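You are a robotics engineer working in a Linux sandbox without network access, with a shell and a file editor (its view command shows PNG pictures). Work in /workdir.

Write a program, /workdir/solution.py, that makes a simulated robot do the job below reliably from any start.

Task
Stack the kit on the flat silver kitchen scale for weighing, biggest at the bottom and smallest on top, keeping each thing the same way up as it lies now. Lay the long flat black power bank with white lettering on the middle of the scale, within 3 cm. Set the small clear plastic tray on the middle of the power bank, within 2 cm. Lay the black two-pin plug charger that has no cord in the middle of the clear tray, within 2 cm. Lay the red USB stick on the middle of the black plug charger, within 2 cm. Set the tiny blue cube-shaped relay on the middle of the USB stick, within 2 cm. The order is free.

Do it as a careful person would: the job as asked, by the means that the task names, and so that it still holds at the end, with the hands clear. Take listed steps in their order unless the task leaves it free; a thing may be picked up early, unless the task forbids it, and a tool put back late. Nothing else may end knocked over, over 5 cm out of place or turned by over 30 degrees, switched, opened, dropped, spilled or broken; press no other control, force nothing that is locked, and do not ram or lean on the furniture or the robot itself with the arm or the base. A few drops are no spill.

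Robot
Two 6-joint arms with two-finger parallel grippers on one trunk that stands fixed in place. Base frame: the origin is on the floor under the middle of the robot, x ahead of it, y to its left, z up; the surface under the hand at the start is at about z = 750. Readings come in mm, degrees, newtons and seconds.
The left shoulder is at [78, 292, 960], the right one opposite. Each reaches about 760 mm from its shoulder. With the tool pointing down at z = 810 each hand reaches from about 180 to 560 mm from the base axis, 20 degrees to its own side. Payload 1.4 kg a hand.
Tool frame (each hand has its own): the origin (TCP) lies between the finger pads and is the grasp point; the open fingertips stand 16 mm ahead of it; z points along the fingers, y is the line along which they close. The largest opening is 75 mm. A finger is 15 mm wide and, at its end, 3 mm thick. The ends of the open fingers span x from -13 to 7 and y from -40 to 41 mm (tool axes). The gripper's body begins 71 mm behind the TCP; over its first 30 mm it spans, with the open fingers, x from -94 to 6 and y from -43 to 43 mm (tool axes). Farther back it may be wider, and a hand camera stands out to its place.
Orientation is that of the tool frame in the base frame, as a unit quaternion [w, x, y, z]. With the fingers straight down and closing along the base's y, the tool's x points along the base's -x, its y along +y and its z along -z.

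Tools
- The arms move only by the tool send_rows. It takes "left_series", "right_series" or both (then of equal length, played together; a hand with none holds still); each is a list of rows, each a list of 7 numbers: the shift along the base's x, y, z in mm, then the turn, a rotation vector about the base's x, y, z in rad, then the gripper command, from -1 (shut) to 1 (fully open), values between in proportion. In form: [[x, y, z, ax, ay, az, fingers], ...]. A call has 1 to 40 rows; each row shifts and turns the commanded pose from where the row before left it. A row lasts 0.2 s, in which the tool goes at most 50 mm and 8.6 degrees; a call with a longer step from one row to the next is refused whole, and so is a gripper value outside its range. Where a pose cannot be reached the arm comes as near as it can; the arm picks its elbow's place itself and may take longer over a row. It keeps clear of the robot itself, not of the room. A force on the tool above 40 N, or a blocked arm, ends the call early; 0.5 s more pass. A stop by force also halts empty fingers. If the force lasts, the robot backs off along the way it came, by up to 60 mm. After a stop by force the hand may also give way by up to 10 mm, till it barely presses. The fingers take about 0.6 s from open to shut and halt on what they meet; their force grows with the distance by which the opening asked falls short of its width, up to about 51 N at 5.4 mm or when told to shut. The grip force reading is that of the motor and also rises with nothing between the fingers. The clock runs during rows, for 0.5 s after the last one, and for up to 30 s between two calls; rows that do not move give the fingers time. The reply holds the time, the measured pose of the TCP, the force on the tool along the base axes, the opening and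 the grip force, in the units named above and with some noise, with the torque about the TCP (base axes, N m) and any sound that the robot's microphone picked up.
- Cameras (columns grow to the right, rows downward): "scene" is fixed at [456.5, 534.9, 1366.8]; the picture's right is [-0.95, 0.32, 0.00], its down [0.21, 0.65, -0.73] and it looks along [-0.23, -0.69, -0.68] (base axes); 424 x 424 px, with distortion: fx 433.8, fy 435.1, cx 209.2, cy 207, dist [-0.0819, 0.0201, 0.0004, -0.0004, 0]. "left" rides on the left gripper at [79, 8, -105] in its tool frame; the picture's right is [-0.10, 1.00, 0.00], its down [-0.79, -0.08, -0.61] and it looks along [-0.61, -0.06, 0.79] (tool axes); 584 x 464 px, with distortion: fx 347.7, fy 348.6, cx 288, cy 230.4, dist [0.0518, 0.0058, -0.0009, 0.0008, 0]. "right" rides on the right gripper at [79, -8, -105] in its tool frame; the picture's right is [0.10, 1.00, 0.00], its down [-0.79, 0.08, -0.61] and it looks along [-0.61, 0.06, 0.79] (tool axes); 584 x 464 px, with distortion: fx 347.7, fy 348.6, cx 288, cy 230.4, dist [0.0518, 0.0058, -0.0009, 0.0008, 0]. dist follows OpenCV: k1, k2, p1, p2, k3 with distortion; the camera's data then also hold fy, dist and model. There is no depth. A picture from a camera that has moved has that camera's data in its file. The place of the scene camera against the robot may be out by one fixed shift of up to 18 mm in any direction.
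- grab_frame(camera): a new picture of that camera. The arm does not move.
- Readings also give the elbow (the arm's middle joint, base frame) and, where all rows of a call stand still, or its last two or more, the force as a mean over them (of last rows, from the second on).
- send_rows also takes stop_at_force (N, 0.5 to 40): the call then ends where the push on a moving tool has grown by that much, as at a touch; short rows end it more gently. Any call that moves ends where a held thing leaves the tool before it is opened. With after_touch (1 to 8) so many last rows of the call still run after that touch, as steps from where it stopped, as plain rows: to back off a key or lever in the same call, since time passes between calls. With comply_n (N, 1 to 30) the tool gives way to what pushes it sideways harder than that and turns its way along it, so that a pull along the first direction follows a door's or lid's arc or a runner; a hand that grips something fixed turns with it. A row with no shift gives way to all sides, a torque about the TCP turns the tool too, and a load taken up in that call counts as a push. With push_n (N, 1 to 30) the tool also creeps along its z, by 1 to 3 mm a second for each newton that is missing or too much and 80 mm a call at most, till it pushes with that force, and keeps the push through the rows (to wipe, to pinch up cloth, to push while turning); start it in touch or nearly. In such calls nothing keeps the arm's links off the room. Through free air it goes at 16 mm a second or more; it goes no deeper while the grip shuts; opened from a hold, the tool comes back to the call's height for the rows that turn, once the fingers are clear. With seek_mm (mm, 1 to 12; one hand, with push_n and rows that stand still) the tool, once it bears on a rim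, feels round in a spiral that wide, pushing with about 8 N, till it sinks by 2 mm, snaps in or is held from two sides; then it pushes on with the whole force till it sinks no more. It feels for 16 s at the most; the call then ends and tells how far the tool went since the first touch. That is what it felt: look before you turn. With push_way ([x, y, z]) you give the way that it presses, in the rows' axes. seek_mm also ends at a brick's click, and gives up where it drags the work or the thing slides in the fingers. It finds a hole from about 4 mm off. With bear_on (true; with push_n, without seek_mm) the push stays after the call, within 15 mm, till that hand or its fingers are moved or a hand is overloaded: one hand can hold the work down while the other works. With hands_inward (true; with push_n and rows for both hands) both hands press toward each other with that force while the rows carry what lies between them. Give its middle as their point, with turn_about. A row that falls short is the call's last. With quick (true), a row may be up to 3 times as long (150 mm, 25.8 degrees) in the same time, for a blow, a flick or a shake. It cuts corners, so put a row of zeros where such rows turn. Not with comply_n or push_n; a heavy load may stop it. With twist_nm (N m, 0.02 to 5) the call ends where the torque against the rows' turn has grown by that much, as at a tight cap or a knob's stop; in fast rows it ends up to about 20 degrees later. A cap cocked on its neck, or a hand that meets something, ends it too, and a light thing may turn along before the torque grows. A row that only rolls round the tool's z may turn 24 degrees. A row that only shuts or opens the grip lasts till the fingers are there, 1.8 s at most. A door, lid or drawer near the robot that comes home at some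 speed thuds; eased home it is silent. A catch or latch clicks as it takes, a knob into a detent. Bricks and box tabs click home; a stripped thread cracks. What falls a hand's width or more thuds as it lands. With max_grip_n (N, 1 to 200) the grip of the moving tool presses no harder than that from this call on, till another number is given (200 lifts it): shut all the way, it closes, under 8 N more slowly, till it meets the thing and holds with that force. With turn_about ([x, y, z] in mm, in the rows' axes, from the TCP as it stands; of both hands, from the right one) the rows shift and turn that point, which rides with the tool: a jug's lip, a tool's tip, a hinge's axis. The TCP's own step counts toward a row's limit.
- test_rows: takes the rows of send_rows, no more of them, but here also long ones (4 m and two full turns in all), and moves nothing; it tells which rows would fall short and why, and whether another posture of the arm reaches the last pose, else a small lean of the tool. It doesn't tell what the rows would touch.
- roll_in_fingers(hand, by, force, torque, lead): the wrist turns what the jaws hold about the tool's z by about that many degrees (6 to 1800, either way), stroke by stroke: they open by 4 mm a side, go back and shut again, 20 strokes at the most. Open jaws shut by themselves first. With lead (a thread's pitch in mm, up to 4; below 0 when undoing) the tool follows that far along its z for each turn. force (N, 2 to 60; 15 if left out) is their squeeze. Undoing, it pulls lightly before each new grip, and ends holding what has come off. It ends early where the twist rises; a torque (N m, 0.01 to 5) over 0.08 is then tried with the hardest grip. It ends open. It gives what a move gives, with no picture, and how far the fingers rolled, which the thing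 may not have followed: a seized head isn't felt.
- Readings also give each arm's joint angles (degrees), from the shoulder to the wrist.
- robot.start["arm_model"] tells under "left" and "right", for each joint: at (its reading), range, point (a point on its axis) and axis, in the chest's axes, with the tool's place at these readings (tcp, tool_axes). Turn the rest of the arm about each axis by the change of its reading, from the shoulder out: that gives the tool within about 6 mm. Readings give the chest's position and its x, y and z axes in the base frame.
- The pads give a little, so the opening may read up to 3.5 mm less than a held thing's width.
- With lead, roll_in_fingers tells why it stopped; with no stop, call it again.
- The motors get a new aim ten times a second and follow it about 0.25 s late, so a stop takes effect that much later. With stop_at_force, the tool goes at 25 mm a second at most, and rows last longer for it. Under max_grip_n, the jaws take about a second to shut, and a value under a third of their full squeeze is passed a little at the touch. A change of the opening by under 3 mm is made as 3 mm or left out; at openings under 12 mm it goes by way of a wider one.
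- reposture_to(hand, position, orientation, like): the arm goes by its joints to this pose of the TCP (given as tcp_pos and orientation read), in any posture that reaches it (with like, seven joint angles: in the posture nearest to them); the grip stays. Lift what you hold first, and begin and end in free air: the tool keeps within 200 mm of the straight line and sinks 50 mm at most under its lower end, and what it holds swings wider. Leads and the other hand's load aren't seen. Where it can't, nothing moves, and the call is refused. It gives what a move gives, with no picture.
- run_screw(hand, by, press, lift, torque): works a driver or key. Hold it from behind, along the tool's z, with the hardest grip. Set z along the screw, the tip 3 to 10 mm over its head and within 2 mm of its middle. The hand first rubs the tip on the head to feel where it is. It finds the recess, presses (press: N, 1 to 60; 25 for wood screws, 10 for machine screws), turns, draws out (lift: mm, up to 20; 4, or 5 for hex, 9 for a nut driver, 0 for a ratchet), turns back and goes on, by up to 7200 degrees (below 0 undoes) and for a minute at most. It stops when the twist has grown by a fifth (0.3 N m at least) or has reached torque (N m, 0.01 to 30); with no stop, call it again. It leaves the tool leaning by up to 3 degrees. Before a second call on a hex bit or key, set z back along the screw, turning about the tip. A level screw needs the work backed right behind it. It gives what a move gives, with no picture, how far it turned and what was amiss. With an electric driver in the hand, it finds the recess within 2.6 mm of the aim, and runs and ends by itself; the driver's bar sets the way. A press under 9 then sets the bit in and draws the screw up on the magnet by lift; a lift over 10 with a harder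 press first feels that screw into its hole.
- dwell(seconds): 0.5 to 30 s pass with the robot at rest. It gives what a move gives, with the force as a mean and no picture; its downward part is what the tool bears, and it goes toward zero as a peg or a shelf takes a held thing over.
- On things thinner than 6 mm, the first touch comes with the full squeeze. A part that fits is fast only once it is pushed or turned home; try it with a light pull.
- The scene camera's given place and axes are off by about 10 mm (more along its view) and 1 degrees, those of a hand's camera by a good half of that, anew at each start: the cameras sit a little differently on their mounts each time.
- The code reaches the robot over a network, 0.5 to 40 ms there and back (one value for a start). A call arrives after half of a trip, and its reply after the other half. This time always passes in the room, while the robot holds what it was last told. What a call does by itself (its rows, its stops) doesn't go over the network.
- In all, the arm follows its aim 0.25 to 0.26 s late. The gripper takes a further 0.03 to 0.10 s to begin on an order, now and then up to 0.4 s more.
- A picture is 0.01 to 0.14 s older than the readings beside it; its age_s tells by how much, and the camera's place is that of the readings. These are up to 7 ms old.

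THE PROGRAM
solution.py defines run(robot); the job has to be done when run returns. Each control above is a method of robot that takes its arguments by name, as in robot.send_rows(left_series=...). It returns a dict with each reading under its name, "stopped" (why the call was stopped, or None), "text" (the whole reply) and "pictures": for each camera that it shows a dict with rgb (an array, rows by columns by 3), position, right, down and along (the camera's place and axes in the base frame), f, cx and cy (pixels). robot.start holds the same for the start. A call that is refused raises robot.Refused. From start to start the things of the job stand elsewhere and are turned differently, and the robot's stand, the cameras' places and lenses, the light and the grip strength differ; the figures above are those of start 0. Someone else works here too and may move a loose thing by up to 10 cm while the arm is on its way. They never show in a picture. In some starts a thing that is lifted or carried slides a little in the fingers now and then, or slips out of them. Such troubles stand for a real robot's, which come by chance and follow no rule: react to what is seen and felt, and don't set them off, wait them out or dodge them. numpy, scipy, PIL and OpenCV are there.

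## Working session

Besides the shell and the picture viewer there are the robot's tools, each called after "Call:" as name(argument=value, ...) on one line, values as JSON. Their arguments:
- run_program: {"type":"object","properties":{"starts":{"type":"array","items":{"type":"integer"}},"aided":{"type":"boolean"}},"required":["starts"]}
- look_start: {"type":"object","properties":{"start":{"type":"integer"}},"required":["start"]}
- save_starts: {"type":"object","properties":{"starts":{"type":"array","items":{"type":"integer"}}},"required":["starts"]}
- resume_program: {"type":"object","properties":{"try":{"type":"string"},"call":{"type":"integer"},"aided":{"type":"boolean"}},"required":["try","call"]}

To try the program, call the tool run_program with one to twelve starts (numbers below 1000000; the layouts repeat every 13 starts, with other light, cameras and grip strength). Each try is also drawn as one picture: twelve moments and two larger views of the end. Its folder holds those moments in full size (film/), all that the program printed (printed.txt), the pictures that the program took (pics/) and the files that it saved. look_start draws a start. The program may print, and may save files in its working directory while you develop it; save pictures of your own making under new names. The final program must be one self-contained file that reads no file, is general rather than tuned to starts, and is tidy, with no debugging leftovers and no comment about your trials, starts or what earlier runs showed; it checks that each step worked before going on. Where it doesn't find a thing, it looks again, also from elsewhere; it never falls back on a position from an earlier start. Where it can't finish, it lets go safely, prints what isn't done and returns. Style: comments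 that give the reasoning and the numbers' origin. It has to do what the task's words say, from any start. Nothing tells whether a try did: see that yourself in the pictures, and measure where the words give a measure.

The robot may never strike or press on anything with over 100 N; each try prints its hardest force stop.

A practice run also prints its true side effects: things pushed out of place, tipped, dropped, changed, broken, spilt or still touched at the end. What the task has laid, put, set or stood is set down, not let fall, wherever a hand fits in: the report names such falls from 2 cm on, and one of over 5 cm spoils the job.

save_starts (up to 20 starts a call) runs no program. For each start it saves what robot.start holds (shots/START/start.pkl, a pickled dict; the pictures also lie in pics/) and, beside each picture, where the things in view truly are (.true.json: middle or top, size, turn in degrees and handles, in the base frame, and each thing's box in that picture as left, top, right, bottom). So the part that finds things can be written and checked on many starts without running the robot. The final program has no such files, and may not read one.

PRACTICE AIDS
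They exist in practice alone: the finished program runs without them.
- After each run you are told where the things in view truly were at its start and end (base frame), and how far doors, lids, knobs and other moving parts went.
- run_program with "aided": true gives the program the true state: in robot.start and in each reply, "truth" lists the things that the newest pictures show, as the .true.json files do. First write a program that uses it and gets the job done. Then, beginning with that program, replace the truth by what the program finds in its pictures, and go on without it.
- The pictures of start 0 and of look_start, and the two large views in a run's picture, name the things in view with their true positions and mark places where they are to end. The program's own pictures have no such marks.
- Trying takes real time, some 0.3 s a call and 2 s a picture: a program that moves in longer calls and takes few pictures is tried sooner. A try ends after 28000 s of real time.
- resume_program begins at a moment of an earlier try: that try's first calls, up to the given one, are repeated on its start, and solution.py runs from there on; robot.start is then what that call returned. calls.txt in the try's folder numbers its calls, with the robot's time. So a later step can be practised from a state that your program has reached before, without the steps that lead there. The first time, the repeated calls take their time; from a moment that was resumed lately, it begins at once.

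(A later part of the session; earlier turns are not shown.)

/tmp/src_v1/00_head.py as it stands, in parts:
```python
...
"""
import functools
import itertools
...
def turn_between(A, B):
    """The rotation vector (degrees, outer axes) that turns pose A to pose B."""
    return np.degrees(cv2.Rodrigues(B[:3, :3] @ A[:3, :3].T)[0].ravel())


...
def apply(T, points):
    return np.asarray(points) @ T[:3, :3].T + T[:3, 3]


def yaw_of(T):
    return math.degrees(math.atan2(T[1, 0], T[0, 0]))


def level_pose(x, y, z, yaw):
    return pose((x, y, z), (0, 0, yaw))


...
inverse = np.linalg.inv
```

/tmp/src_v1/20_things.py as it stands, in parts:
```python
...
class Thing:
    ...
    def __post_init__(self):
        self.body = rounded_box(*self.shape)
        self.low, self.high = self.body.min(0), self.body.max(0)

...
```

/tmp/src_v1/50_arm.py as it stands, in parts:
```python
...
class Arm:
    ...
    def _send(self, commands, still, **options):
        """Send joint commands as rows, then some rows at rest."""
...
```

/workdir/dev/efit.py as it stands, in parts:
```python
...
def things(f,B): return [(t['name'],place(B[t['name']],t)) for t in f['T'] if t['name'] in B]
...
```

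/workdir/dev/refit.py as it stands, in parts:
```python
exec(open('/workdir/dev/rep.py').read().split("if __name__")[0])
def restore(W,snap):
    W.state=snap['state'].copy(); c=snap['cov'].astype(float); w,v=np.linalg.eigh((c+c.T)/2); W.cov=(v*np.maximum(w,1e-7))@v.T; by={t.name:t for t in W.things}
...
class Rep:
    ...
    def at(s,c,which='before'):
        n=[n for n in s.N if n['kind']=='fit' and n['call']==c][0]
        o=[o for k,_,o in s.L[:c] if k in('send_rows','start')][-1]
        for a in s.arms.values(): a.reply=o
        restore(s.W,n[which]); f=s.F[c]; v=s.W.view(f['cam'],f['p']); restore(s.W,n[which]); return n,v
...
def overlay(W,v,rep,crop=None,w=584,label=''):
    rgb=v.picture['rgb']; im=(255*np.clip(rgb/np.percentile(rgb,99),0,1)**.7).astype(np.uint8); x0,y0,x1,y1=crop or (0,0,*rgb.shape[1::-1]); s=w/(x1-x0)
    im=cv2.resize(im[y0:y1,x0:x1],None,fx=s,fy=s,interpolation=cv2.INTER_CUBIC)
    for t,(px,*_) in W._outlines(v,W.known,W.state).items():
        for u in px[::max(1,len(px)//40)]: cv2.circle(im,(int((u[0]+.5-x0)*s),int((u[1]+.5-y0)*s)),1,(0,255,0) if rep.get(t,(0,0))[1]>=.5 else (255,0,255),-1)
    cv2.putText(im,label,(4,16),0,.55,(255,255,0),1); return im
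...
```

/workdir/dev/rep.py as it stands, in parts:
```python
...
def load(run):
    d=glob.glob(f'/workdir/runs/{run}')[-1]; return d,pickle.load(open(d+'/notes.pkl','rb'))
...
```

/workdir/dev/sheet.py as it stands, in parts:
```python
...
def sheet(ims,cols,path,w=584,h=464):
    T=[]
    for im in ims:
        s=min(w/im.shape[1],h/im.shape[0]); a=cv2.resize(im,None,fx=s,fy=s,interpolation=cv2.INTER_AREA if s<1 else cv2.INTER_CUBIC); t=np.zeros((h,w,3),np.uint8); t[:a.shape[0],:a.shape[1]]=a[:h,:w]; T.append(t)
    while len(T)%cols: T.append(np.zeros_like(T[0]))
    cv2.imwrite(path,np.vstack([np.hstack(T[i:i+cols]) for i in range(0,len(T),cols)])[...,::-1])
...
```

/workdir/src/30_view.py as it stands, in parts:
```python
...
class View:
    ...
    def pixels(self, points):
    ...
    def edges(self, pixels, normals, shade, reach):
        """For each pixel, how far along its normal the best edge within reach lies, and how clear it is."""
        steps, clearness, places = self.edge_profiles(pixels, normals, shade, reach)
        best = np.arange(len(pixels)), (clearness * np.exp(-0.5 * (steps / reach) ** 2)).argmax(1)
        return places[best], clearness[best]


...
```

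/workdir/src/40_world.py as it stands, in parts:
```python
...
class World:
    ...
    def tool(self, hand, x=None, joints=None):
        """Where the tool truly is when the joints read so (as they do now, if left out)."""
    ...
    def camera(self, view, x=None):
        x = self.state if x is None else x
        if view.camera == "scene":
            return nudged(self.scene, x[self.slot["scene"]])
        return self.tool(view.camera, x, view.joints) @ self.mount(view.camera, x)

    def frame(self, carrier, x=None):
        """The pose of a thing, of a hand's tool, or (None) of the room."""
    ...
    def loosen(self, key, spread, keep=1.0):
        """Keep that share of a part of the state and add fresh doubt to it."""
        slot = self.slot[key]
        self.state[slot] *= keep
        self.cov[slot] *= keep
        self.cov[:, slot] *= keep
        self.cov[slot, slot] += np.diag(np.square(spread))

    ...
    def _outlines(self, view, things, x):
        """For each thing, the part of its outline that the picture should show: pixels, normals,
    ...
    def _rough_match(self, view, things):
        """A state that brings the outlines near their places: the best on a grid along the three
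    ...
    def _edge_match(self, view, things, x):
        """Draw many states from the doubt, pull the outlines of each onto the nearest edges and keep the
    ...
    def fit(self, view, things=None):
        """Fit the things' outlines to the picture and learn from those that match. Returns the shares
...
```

```bash
cd /workdir && export OMP_NUM_THREADS=1 && cat > dev/replay.py <<'E'
"""Runs the current program against the pictures and readings of a logged try. Writes /tmp/replay/<run>/."""
import sys,os,glob,pickle,cv2
class Done(BaseException): pass
class Player:
    class Refused(Exception): pass
    def __init__(s,L,stop): s.L=L; s.start=L[0][2]; s.i=0; s.last=s.start; s.stop=stop
    def sync(s,j): return j>=len(s.L) or s.L[j][0]=='grab_frame' or 'max_grip_n' in s.L[j][1]
    def skip(s):
        while not s.sync(s.i+1):
            s.i+=1; s.last=s.L[s.i][2]
            if s.last['stopped']: return s.last
        return {**s.last,'stopped':None,'text':''}
    def send_rows(s,**k):
        if 'max_grip_n' not in k: return s.skip()
        s.skip()
        if s.i+1>=min(s.stop,len(s.L)) or s.L[s.i+1][0]!='send_rows': raise Done
        s.i+=1; s.last=s.L[s.i][2]; return s.last
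    def grab_frame(s,camera):
        s.skip()
        if s.i+1>=min(s.stop,len(s.L)) or s.L[s.i+1][1].get('camera')!=camera: raise Done
        s.i+=1; o=s.L[s.i][2]
        return {**o,'pictures':{a:{**p,'rgb':cv2.imdecode(p['rgb'],1)} for a,p in o['pictures'].items()}}
run=sys.argv[1]; d=glob.glob(f'/workdir/runs/{run}')[-1]; out=f'/workdir/runs/r{os.path.basename(d)}'; os.makedirs(out,exist_ok=True)
G={}; exec(''.join(open(f).read() for f in sorted(glob.glob('/workdir/src/[0-9]*.py'))+['/workdir/dev/logwrap.py']),G)
P=Player(pickle.load(open(d+'/log.pkl','rb')),int(sys.argv[2]) if len(sys.argv)>2 else 10**9)
G['Arm'].settle=lambda s,*a,**k: s._send([],1) or 0
G['_note']=lambda kind,**k: G['_NOTES'].append(dict(kind=kind,call=P.i,**k))
os.chdir(out)
try: G['run'](P)
except Done: print('replay ends at',P.i)
os.remove('log.pkl'); os.symlink(d+'/log.pkl','log.pkl')
E
sed -i "s#^os.chdir(out)#os.chdir(out)\nif os.path.lexists('log.pkl'): os.remove('log.pkl')#" dev/replay.py
sed -i "s/^import functools$/import functools/" src/00_head.py
(python dev/replay.py 007_start26 & python dev/replay.py 007_start21; wait); python dev/replay.py 007_start25;  python dev/rep.py r007_start21,r007_start25,r007_start26
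```

```text
replay ends at 64
Traceback (most recent call last):
  File "<string>", line 1308, in run
  File "<string>", line 1260, in run
  File "<string>", line 1255, in run
  File "<string>", line 1248, in bring
  File "<string>", line 1285, in new
  File "<string>", line 1231, in place
  File "<string>", line 1161, in travel
  File "<string>", line 880, in follow
  File "<string>", line 865, in _lead_through
  File "<string>", line 857, in _send
Trouble: the right arm stopped: stopped in row 8 (right hand): the held thing left the tool; the commanded pose is now the measured one

replay ends at 125
== r007_start21adopt-ki adopt-po adopt-cl adopt-pl adopt-US adopt-re [5 ] [7 ] [9 ] [11 ] [14 cl6/7] [16 ] [18 ] [20 ] adopt-pl adopt-re 
22 PLAN po r t0 l0 ->ki(380,-221) [23 po9/7 cl5/7] w75.0 [32 po8/9 cl5/3] [39 po9/9] w67.6 [48 po9/8] || [50 po5/8] [54 po8/8] w75.0 w75.0 [62 po9/8] 
62 PLAN cl r t24 l0 ->po(380,-220) END 64 cpu22
== r007_start25adopt-ki adopt-po adopt-cl adopt-pl adopt-US adopt-re [7 ] [9 cl6/9] [11 ] [13 ] [16 cl6/8] [18 pl6/9] [20 ] [22 cl6/3] adopt-pl adopt-re 
24 PLAN po r t0 l0 ->ki(402,-464) [25 po9/7] w75.1 [29 po9/8] [31 po9/6] w67.7 [40 po9/5] || [42 po9/4] [44 po9/4] w75.1 w75.1 [52 po9/7] 
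52 PLAN cl r t6 l0 ->po(403,-465) [54 cl7/9] w63.9 [61 cl5/9] [64 cl5/9] w49.6 [73 cl6/7] || [76 cl6/7] [83 cl6/7] w60.9 w74.8 [92 cl7/9] 
92 PLAN pl r t0 l0 ->cl(402,-461) [94 pl9/9] w56.8 [98 pl9/9] [101 pl9/9] w42.2 [106 pl9/6] || [108 cl6/7 pl9/6] [114 pl9/6] w53.4 END 125 cpu26
== r007_start26adopt-ki adopt-po adopt-cl adopt-pl adopt-US adopt-re [6 ] [8 ] [10 ] [12 ] [15 ] [17 cl6/9] [19 ] [21 ] adopt-pl adopt-re 
23 PLAN po r t0 l0 ->ki(425,-220) [24 po9/7 cl5/6] w74.9 [32 po9/7] [36 po9/5] w67.7 [45 po9/4] || [47 po9/4] [50 po9/4] w74.9 w74.9 [64 po9/7] 
64 PLAN cl l t0 l0 ->(370,-40) [67 cl7/9] w64.1 [76 cl6/9] [79 cl4/9] adopt-cl w49.7 [88 cl7/6] || [90 cl5/6] [98 cl6/7] w60.5 w74.5 [112 cl6/9] 
112 PLAN cl r t0 l0 ->po(432,-220) [115 cl6/9] w64.1 [124 cl7/9] [132 cl6/9] w49.7 [138 cl6/7] || TROUBLE(139 the right arm stopped: stopped in row 8 (right hand): the held thing left the tool; the commanded pose is now the measured one) END 139 cpu26
```

```bash
cd /workdir && export OMP_NUM_THREADS=1 && python dev/rep.py p r007_start26 "[67,76,79,90,115,124]" "cols=3,w=584,crop=(170,10,410,310)"; cp view/s.png view/a.png;  python dev/rep.py p r007_start21 "[23,39,50]" "cols=3,w=584"
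```

```text
(no output)
```

View /workdir/view/a.png

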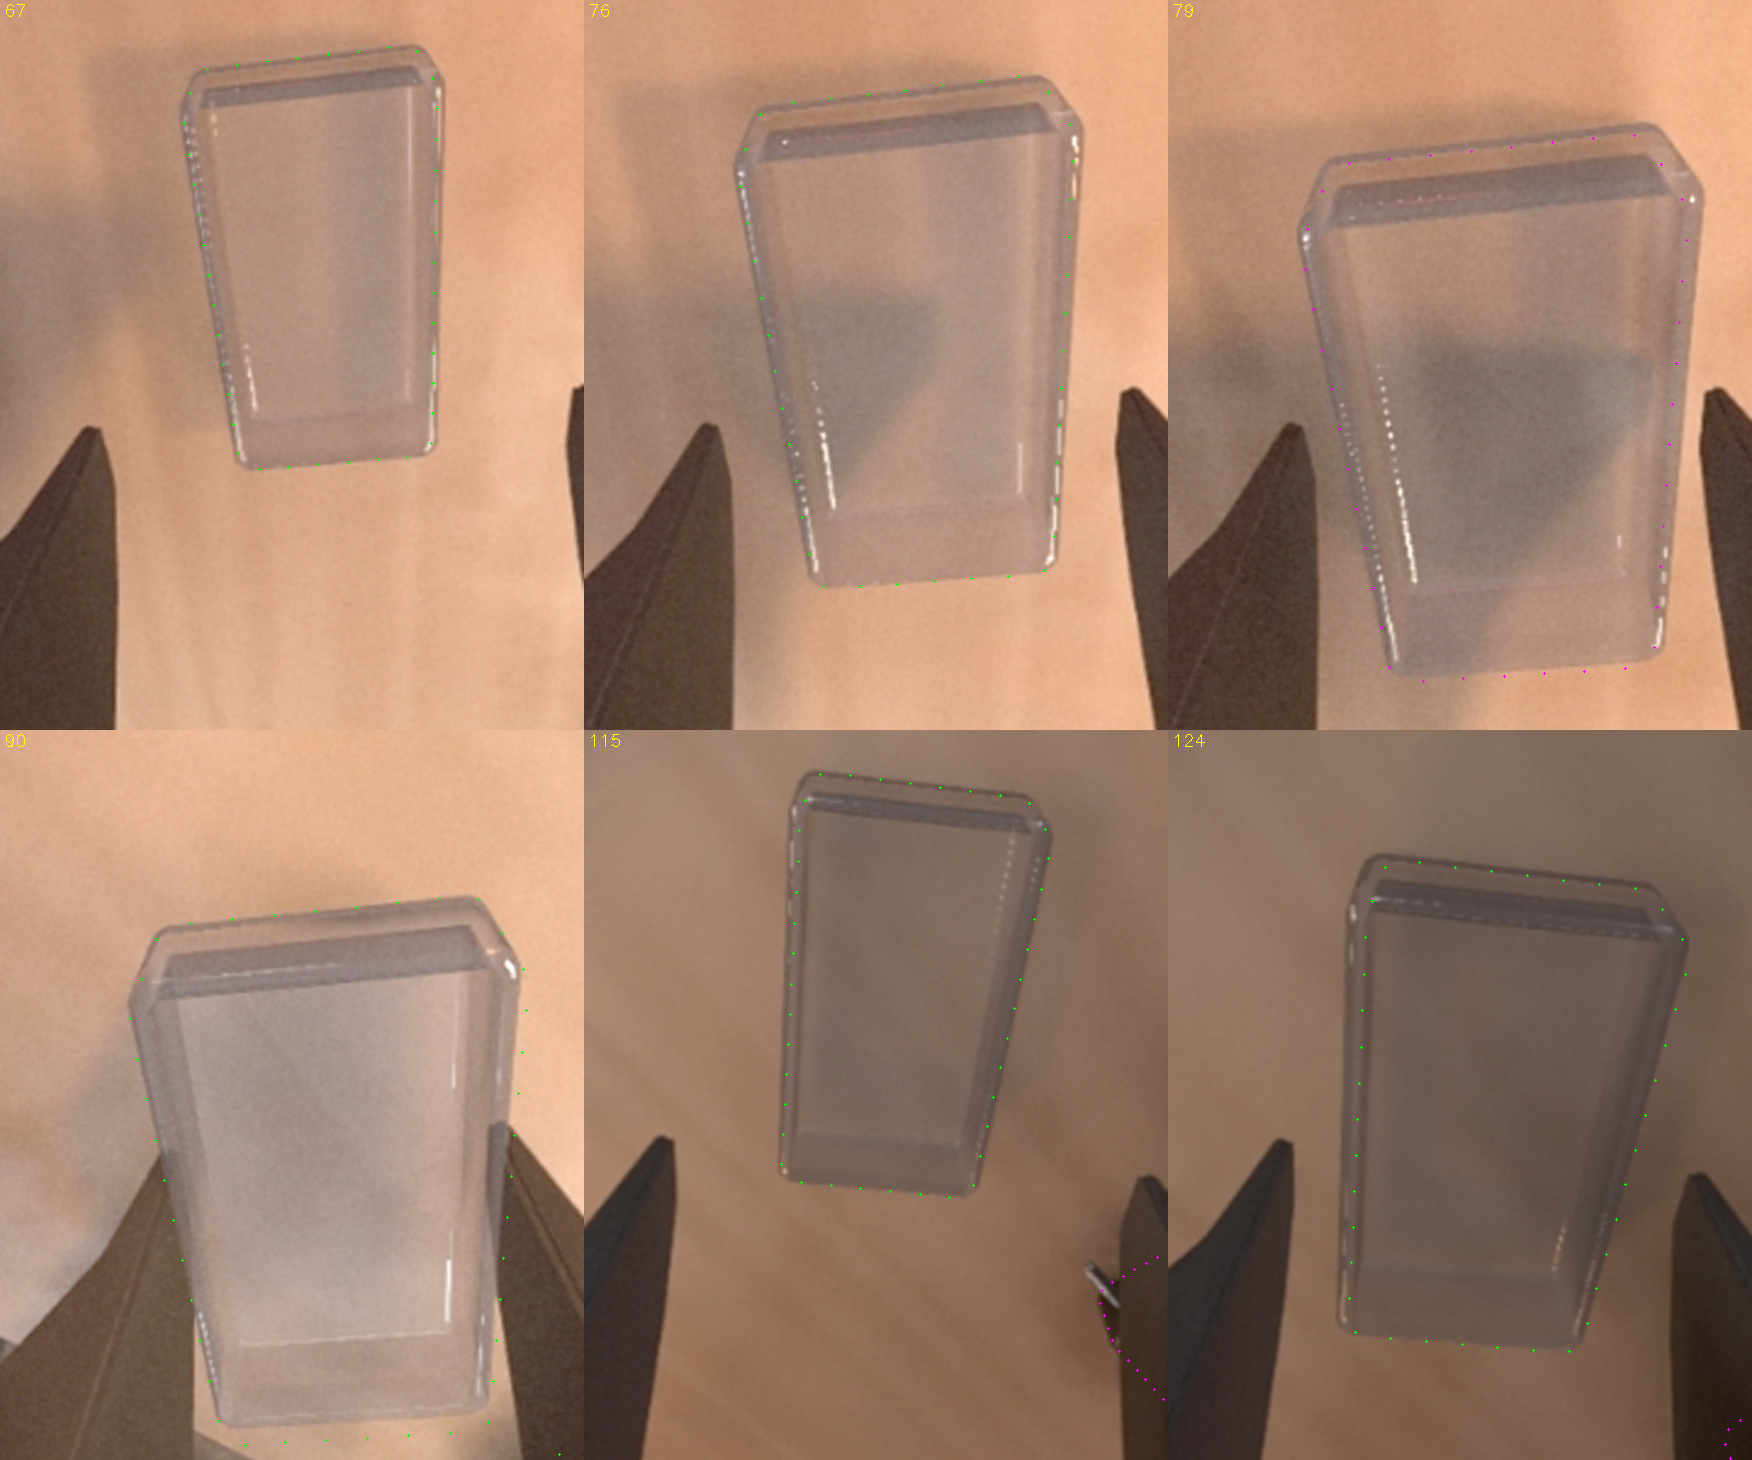

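View /workdir/view/s.png

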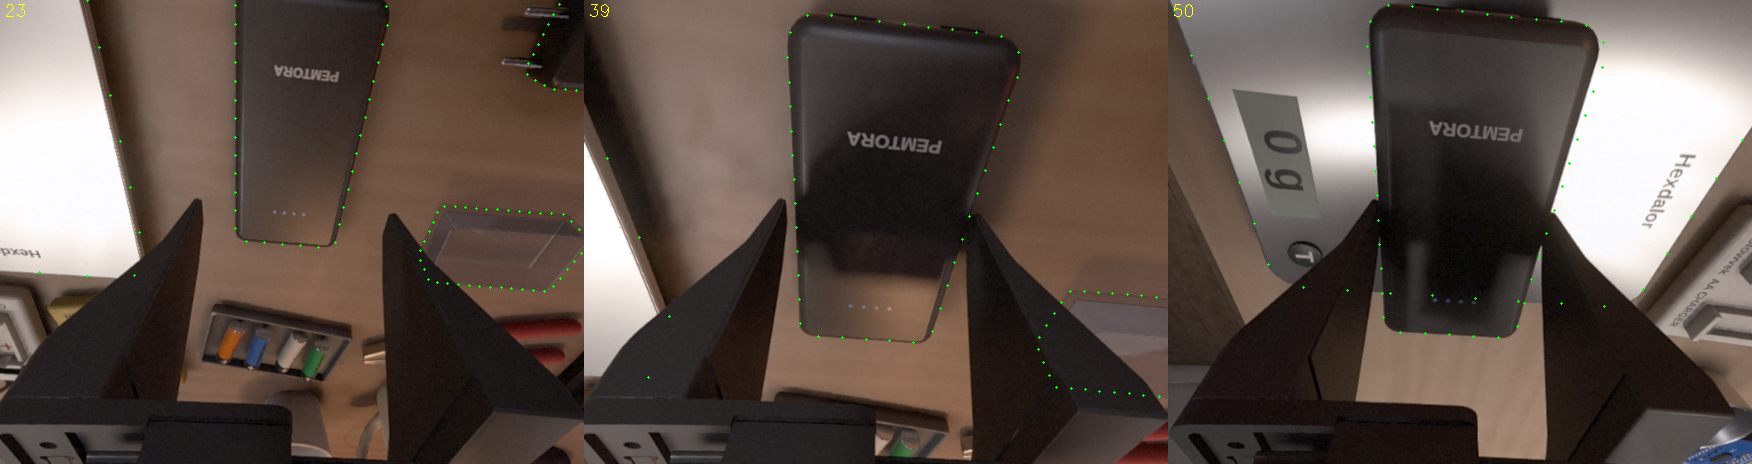

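```bash
cd /workdir && export OMP_NUM_THREADS=1 && cat > /tmp/d.py <<'E'
exec(open('/workdir/dev/refit.py').read().split("\nif __name__")[0])
R=Rep('r007_start21'); W=R.W
n,v=R.at(50); b=W.things[1]
def show(x,label):
    px,nr,mv,seen=W._outlines(v,[b],x)[b]; o,c=v.edges(px,nr,b.shade,12); print(label,x[W.slot[b]],x[W.slot['right','mount']]); print(' ',o[::5].round(0))
show(W.state,'prior'); print(np.sqrt(np.diag(W.cov))[W.slot[b]])
x0=W._rough_match(v,W.known); show(x0,'rough')
x=W._edge_match(v,W.known,x0); show(x,'edge')
x=W._edge_match(v,[b],W.state); show(x,'edge alone')
E
python /tmp/d.py
```

```text
prior [ 0.22  0.47  0.13 -0.56 -0.04  0.29] [ 0.07  0.45  0.17  5.66 -2.81  3.33]
  [-10. -10.  -9.  -8.  -7.  -4.  -3.  -6.  -7.  -7.  -7.  -6.  -2.  -2.  -3.  -4.  -4.  -4.  -4.   2.   3.   6.   3.   2.   4.   5.  -2.]
[0.41 1.02 0.24 1.01 0.16 1.06]
rough [ 0.22  0.47  0.13 -0.56 -0.04  0.29] [ 0.07  0.45  0.17  5.66 -2.81  3.33]
  [-10. -10.  -9.  -8.  -7.  -4.  -3.  -6.  -7.  -7.  -7.  -6.  -2.  -2.  -3.  -4.  -4.  -4.  -4.   2.   3.   6.   3.   2.   4.   5.  -2.]
edge [ 0.17  0.56  0.09 -0.9   0.03 -3.12] [ 0.09  0.45  0.19  5.68 -2.75  3.33]
  [-6. -6. -5. -5. -4. -1. -0.  0. -0. -0. -0. -0. -0. -0. -1. -1. -1. -2. -2. -1. -6.  3. -1. -0. -2.  4.  1. -5.]
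edge alone [ 0.18  0.32  0.12 -0.86  0.02 -3.41] [ 0.07  0.45  0.17  5.67 -2.82  3.32]
  [-6. -5. -5. -4. -3. -1. -0.  0. -0. -0. -0. -0. -0. -0. -1. -1. -1. -1. -1. -0.  0.  3. -1. -1. -2.  3.  1. -4.]
```

```bash
cd /workdir && export OMP_NUM_THREADS=1 && cat > /tmp/d.py <<'E'
exec(open('/workdir/dev/refit.py').read().split("\nif __name__")[0])
for run,name,cs in (('r007_start21','power bank',(39,48,50,54,62)),('r007_start26','clear tray',(79,88,90,98,112,132,138)),('r007_start26','power bank',(36,45,47,50,64)),('r007_start25','plug charger',(101,106,108,114))):
    d,N=load(run)
    for n in N:
        if n['kind']=='fit' and n['call'] in cs:
            t=n['truth'][name]; F=n['after']['frames'][name]; tool=n['after']['tools'][n['cam']]
            print(n['call'],{k:v for k,v in t.items() if k in('centre','yaw','foot_top_z','tilt','size')},'est',F[:3,3],round(yaw_of(F),1),'tilt',turn_between(level_pose(0,0,0,yaw_of(F)),F)[:2],'tool',tool[:3,3])
print(t)
E
python /tmp/d.py
```

```text
39 {'centre': [380.0, -40.0, 758.0], 'size': [68.0, 140.0, 16.0], 'yaw': -90.0, 'tilt': 0, 'foot_top_z': [750.0, 766.0]} est [380.56 -40.64 750.02] 0.3 tilt [ 0.01 -0.  ] tool [380.32 -41.06 771.81]
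48 {'centre': [375.0, -43.0, 773.0], 'size': [68.0, 140.0, 16.0], 'yaw': -90.0, 'tilt': 1, 'foot_top_z': [763.0, 782.0]} est [375.34 -43.55 765.12] 0.1 tilt [-0.64  0.8 ] tool [377.33 -43.23 783.62]
50 {'centre': [375.0, -223.0, 794.0], 'size': [68.0, 140.0, 16.0], 'yaw': -180.0, 'tilt': 3, 'foot_top_z': [782.0, 805.0]} est [ 375.51 -222.52  789.01] -90.1 tilt [-0.8 -0.2] tool [ 375.49 -224.2   810.87]
54 {'centre': [378.0, -221.0, 782.0], 'size': [68.0, 140.0, 16.0], 'yaw': 179.0, 'tilt': 1, 'foot_top_z': [773.0, 791.0]} est [ 378.77 -220.53  774.83] -90.7 tilt [-0.31 -0.24] tool [ 378.73 -222.74  798.79]
62 {'centre': [379.0, -221.0, 776.0], 'size': [68.0, 140.0, 16.0], 'yaw': 180.0, 'tilt': 0, 'foot_top_z': [768.0, 784.0]} est [ 380.27 -220.21  768.51] -90.2 tilt [-0.05 -0.04] tool [ 383.39 -220.53  872.1 ]
79 {'centre': [490.0, 100.0, 762.0], 'size': [85.0, 50.0, 24.0], 'yaw': -90.0, 'tilt': 0, 'foot_top_z': [750.0, 774.0]} est [484.35 101.75 749.98] 90.8 tilt [ 0. -0.] tool [483.82  99.98 775.38]
88 {'centre': [489.0, 100.0, 782.0], 'size': [85.0, 50.0, 24.0], 'yaw': -90.0, 'tilt': 0, 'foot_top_z': [769.0, 794.0]} est [484.32 103.18 771.22] 90.7 tilt [2.41 0.05] tool [483.95 104.32 789.37]
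90 {'centre': [371.0, -38.0, 775.0], 'size': [85.0, 50.0, 24.0], 'yaw': -136.0, 'tilt': 2, 'foot_top_z': [761.0, 789.0]} est [369.81 -36.26 769.1 ] 44.8 tilt [-0.71  0.93] tool [370.32 -35.31 788.58]
98 {'centre': [373.0, -43.0, 768.0], 'size': [85.0, 50.0, 24.0], 'yaw': -136.0, 'tilt': 3, 'foot_top_z': [753.0, 782.0]} est [371.42 -41.58 758.97] 44.0 tilt [ 0.   -0.91] tool [372.15 -40.1  781.2 ]
112 {'centre': [373.0, -43.0, 762.0], 'size': [85.0, 50.0, 24.0], 'yaw': -136.0, 'tilt': 0, 'foot_top_z': [750.0, 774.0]} est [373.02 -41.7  750.4 ] 44.2 tilt [-0.04  0.05] tool [372.96 -36.95 842.98]
132 {'centre': [373.0, -43.0, 762.0], 'size': [85.0, 50.0, 24.0], 'yaw': -136.0, 'tilt': 0, 'foot_top_z': [750.0, 774.0]} est [373.02 -41.72 750.28] 44.2 tilt [-0.03 -0.1 ] tool [374.66 -44.15 776.6 ]
138 {'centre': [373.0, -46.0, 781.0], 'size': [85.0, 50.0, 24.0], 'yaw': -136.0, 'tilt': 1, 'foot_top_z': [769.0, 794.0]} est [371.69 -45.11 769.94] 43.8 tilt [-0.29  0.11] tool [372.79 -44.27 794.92]
36 {'centre': [430.0, -40.0, 758.0], 'size': [68.0, 140.0, 16.0], 'yaw': -90.0, 'tilt': 0, 'foot_top_z': [750.0, 766.0]} est [425.35 -39.17 750.02] -179.5 tilt [-0.   -0.01] tool [426.49 -38.47 770.06]
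45 {'centre': [430.0, -40.0, 770.0], 'size': [68.0, 140.0, 16.0], 'yaw': -90.0, 'tilt': 1, 'foot_top_z': [761.0, 779.0]} est [424.34 -39.41 762.8 ] -179.6 tilt [-0.41  0.62] tool [423.78 -39.26 781.86]
47 {'centre': [426.0, -223.0, 800.0], 'size': [68.0, 140.0, 16.0], 'yaw': -180.0, 'tilt': 0, 'foot_top_z': [792.0, 809.0]} est [ 423.21 -221.72  793.28] 90.7 tilt [-0.41 -0.52] tool [ 423.05 -220.99  812.44]
50 {'centre': [431.0, -224.0, 782.0], 'size': [68.0, 140.0, 16.0], 'yaw': 180.0, 'tilt': 0, 'foot_top_z': [774.0, 790.0]} est [ 427.73 -221.02  774.55] 90.1 tilt [ 0.06 -0.14] tool [ 427.69 -220.43  793.78]
64 {'centre': [431.0, -223.0, 776.0], 'size': [68.0, 140.0, 16.0], 'yaw': -180.0, 'tilt': 0, 'foot_top_z': [768.0, 784.0]} est [ 428.32 -221.87  768.41] 90.5 tilt [ 0.03 -0.02] tool [ 429.99 -219.58  864.04]
101 {'centre': [299.0, -115.0, 762.0], 'size': [62.0, 36.0, 24.0], 'yaw': -90.0, 'tilt': 0, 'foot_top_z': [750.0, 774.0]} est [ 298.5  -102.43  750.  ] 89.5 tilt [0. 0.] tool [ 298.69 -101.27  782.02]
106 {'centre': [299.0, -115.0, 782.0], 'size': [62.0, 36.0, 24.0], 'yaw': -90.0, 'tilt': 0, 'foot_top_z': [770.0, 794.0]} est [ 298.16 -102.25  770.64] 89.6 tilt [-0.26 -0.45] tool [ 300.27 -102.26  800.89]
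108 {'centre': [410.0, -485.0, 843.0], 'size': [62.0, 36.0, 24.0], 'yaw': -82.0, 'tilt': 1, 'foot_top_z': [831.0, 856.0]} est [ 405.2  -473.99  832.16] 97.5 tilt [-0.47 -0.28] tool [ 407.36 -473.58  862.51]
114 {'centre': [407.0, -489.0, 825.0], 'size': [62.0, 36.0, 24.0], 'yaw': -83.0, 'tilt': 1, 'foot_top_z': [812.0, 837.0]} est [ 402.06 -476.93  813.68] 97.4 tilt [-0.01  0.52] tool [ 404.56 -476.79  844.1 ]
{'name': 'plug charger', 'centre': [407.0, -489.0, 825.0], 'size': [62.0, 36.0, 24.0], 'yaw': -83.0, 'tilt': 1, 'foot_top_z': [812.0, 837.0]}
```

```bash
cd /workdir && export OMP_NUM_THREADS=1 && cat > /tmp/d.py <<'E'
exec(open('/workdir/dev/refit.py').read().split("\nif __name__")[0])
ims=[]
for run,cs in (('r007_start26',(76,124,138)),('r007_start25',(61,83,114))):
    R=Rep(run); W=R.W; t=W.things[2]; t.shape=(42.5,25,0,24,5,.4); t.__post_init__()
    for c in cs:
        n,v=R.at(c,'after'); W.loosen(t,(.1,.1,1,1.5,1.5,.5)); rep=W.fit(v,[t]); print(c,rep[t])
        p=v.pixels(apply(inverse(W.camera(v))@W.frame(t),t.body)); m=(p.min(0)+p.max(0))/2; x0,y0=int(m[0]-115),int(max(0,m[1]-125))
        ims.append(overlay(W,v,rep,crop=(x0,y0,x0+230,y0+250),label=str(c),w=620))
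sheet(ims,3,'/workdir/view/s.png',620,ims[0].shape[0])
E
python /tmp/d.py
```

```text
76 (np.float64(1.0), np.float64(0.7384872644550711))
124 (np.float64(1.0), np.float64(0.8505936510776915))
138 (np.float64(0.6842105263157895), np.float64(0.8180401468720166))
61 (np.float64(1.0), np.float64(0.7593848052539842))
83 (np.float64(0.6875), np.float64(0.6950873702566819))
114 (np.float64(0.6785714285714286), np.float64(0.8405912189286253))
```

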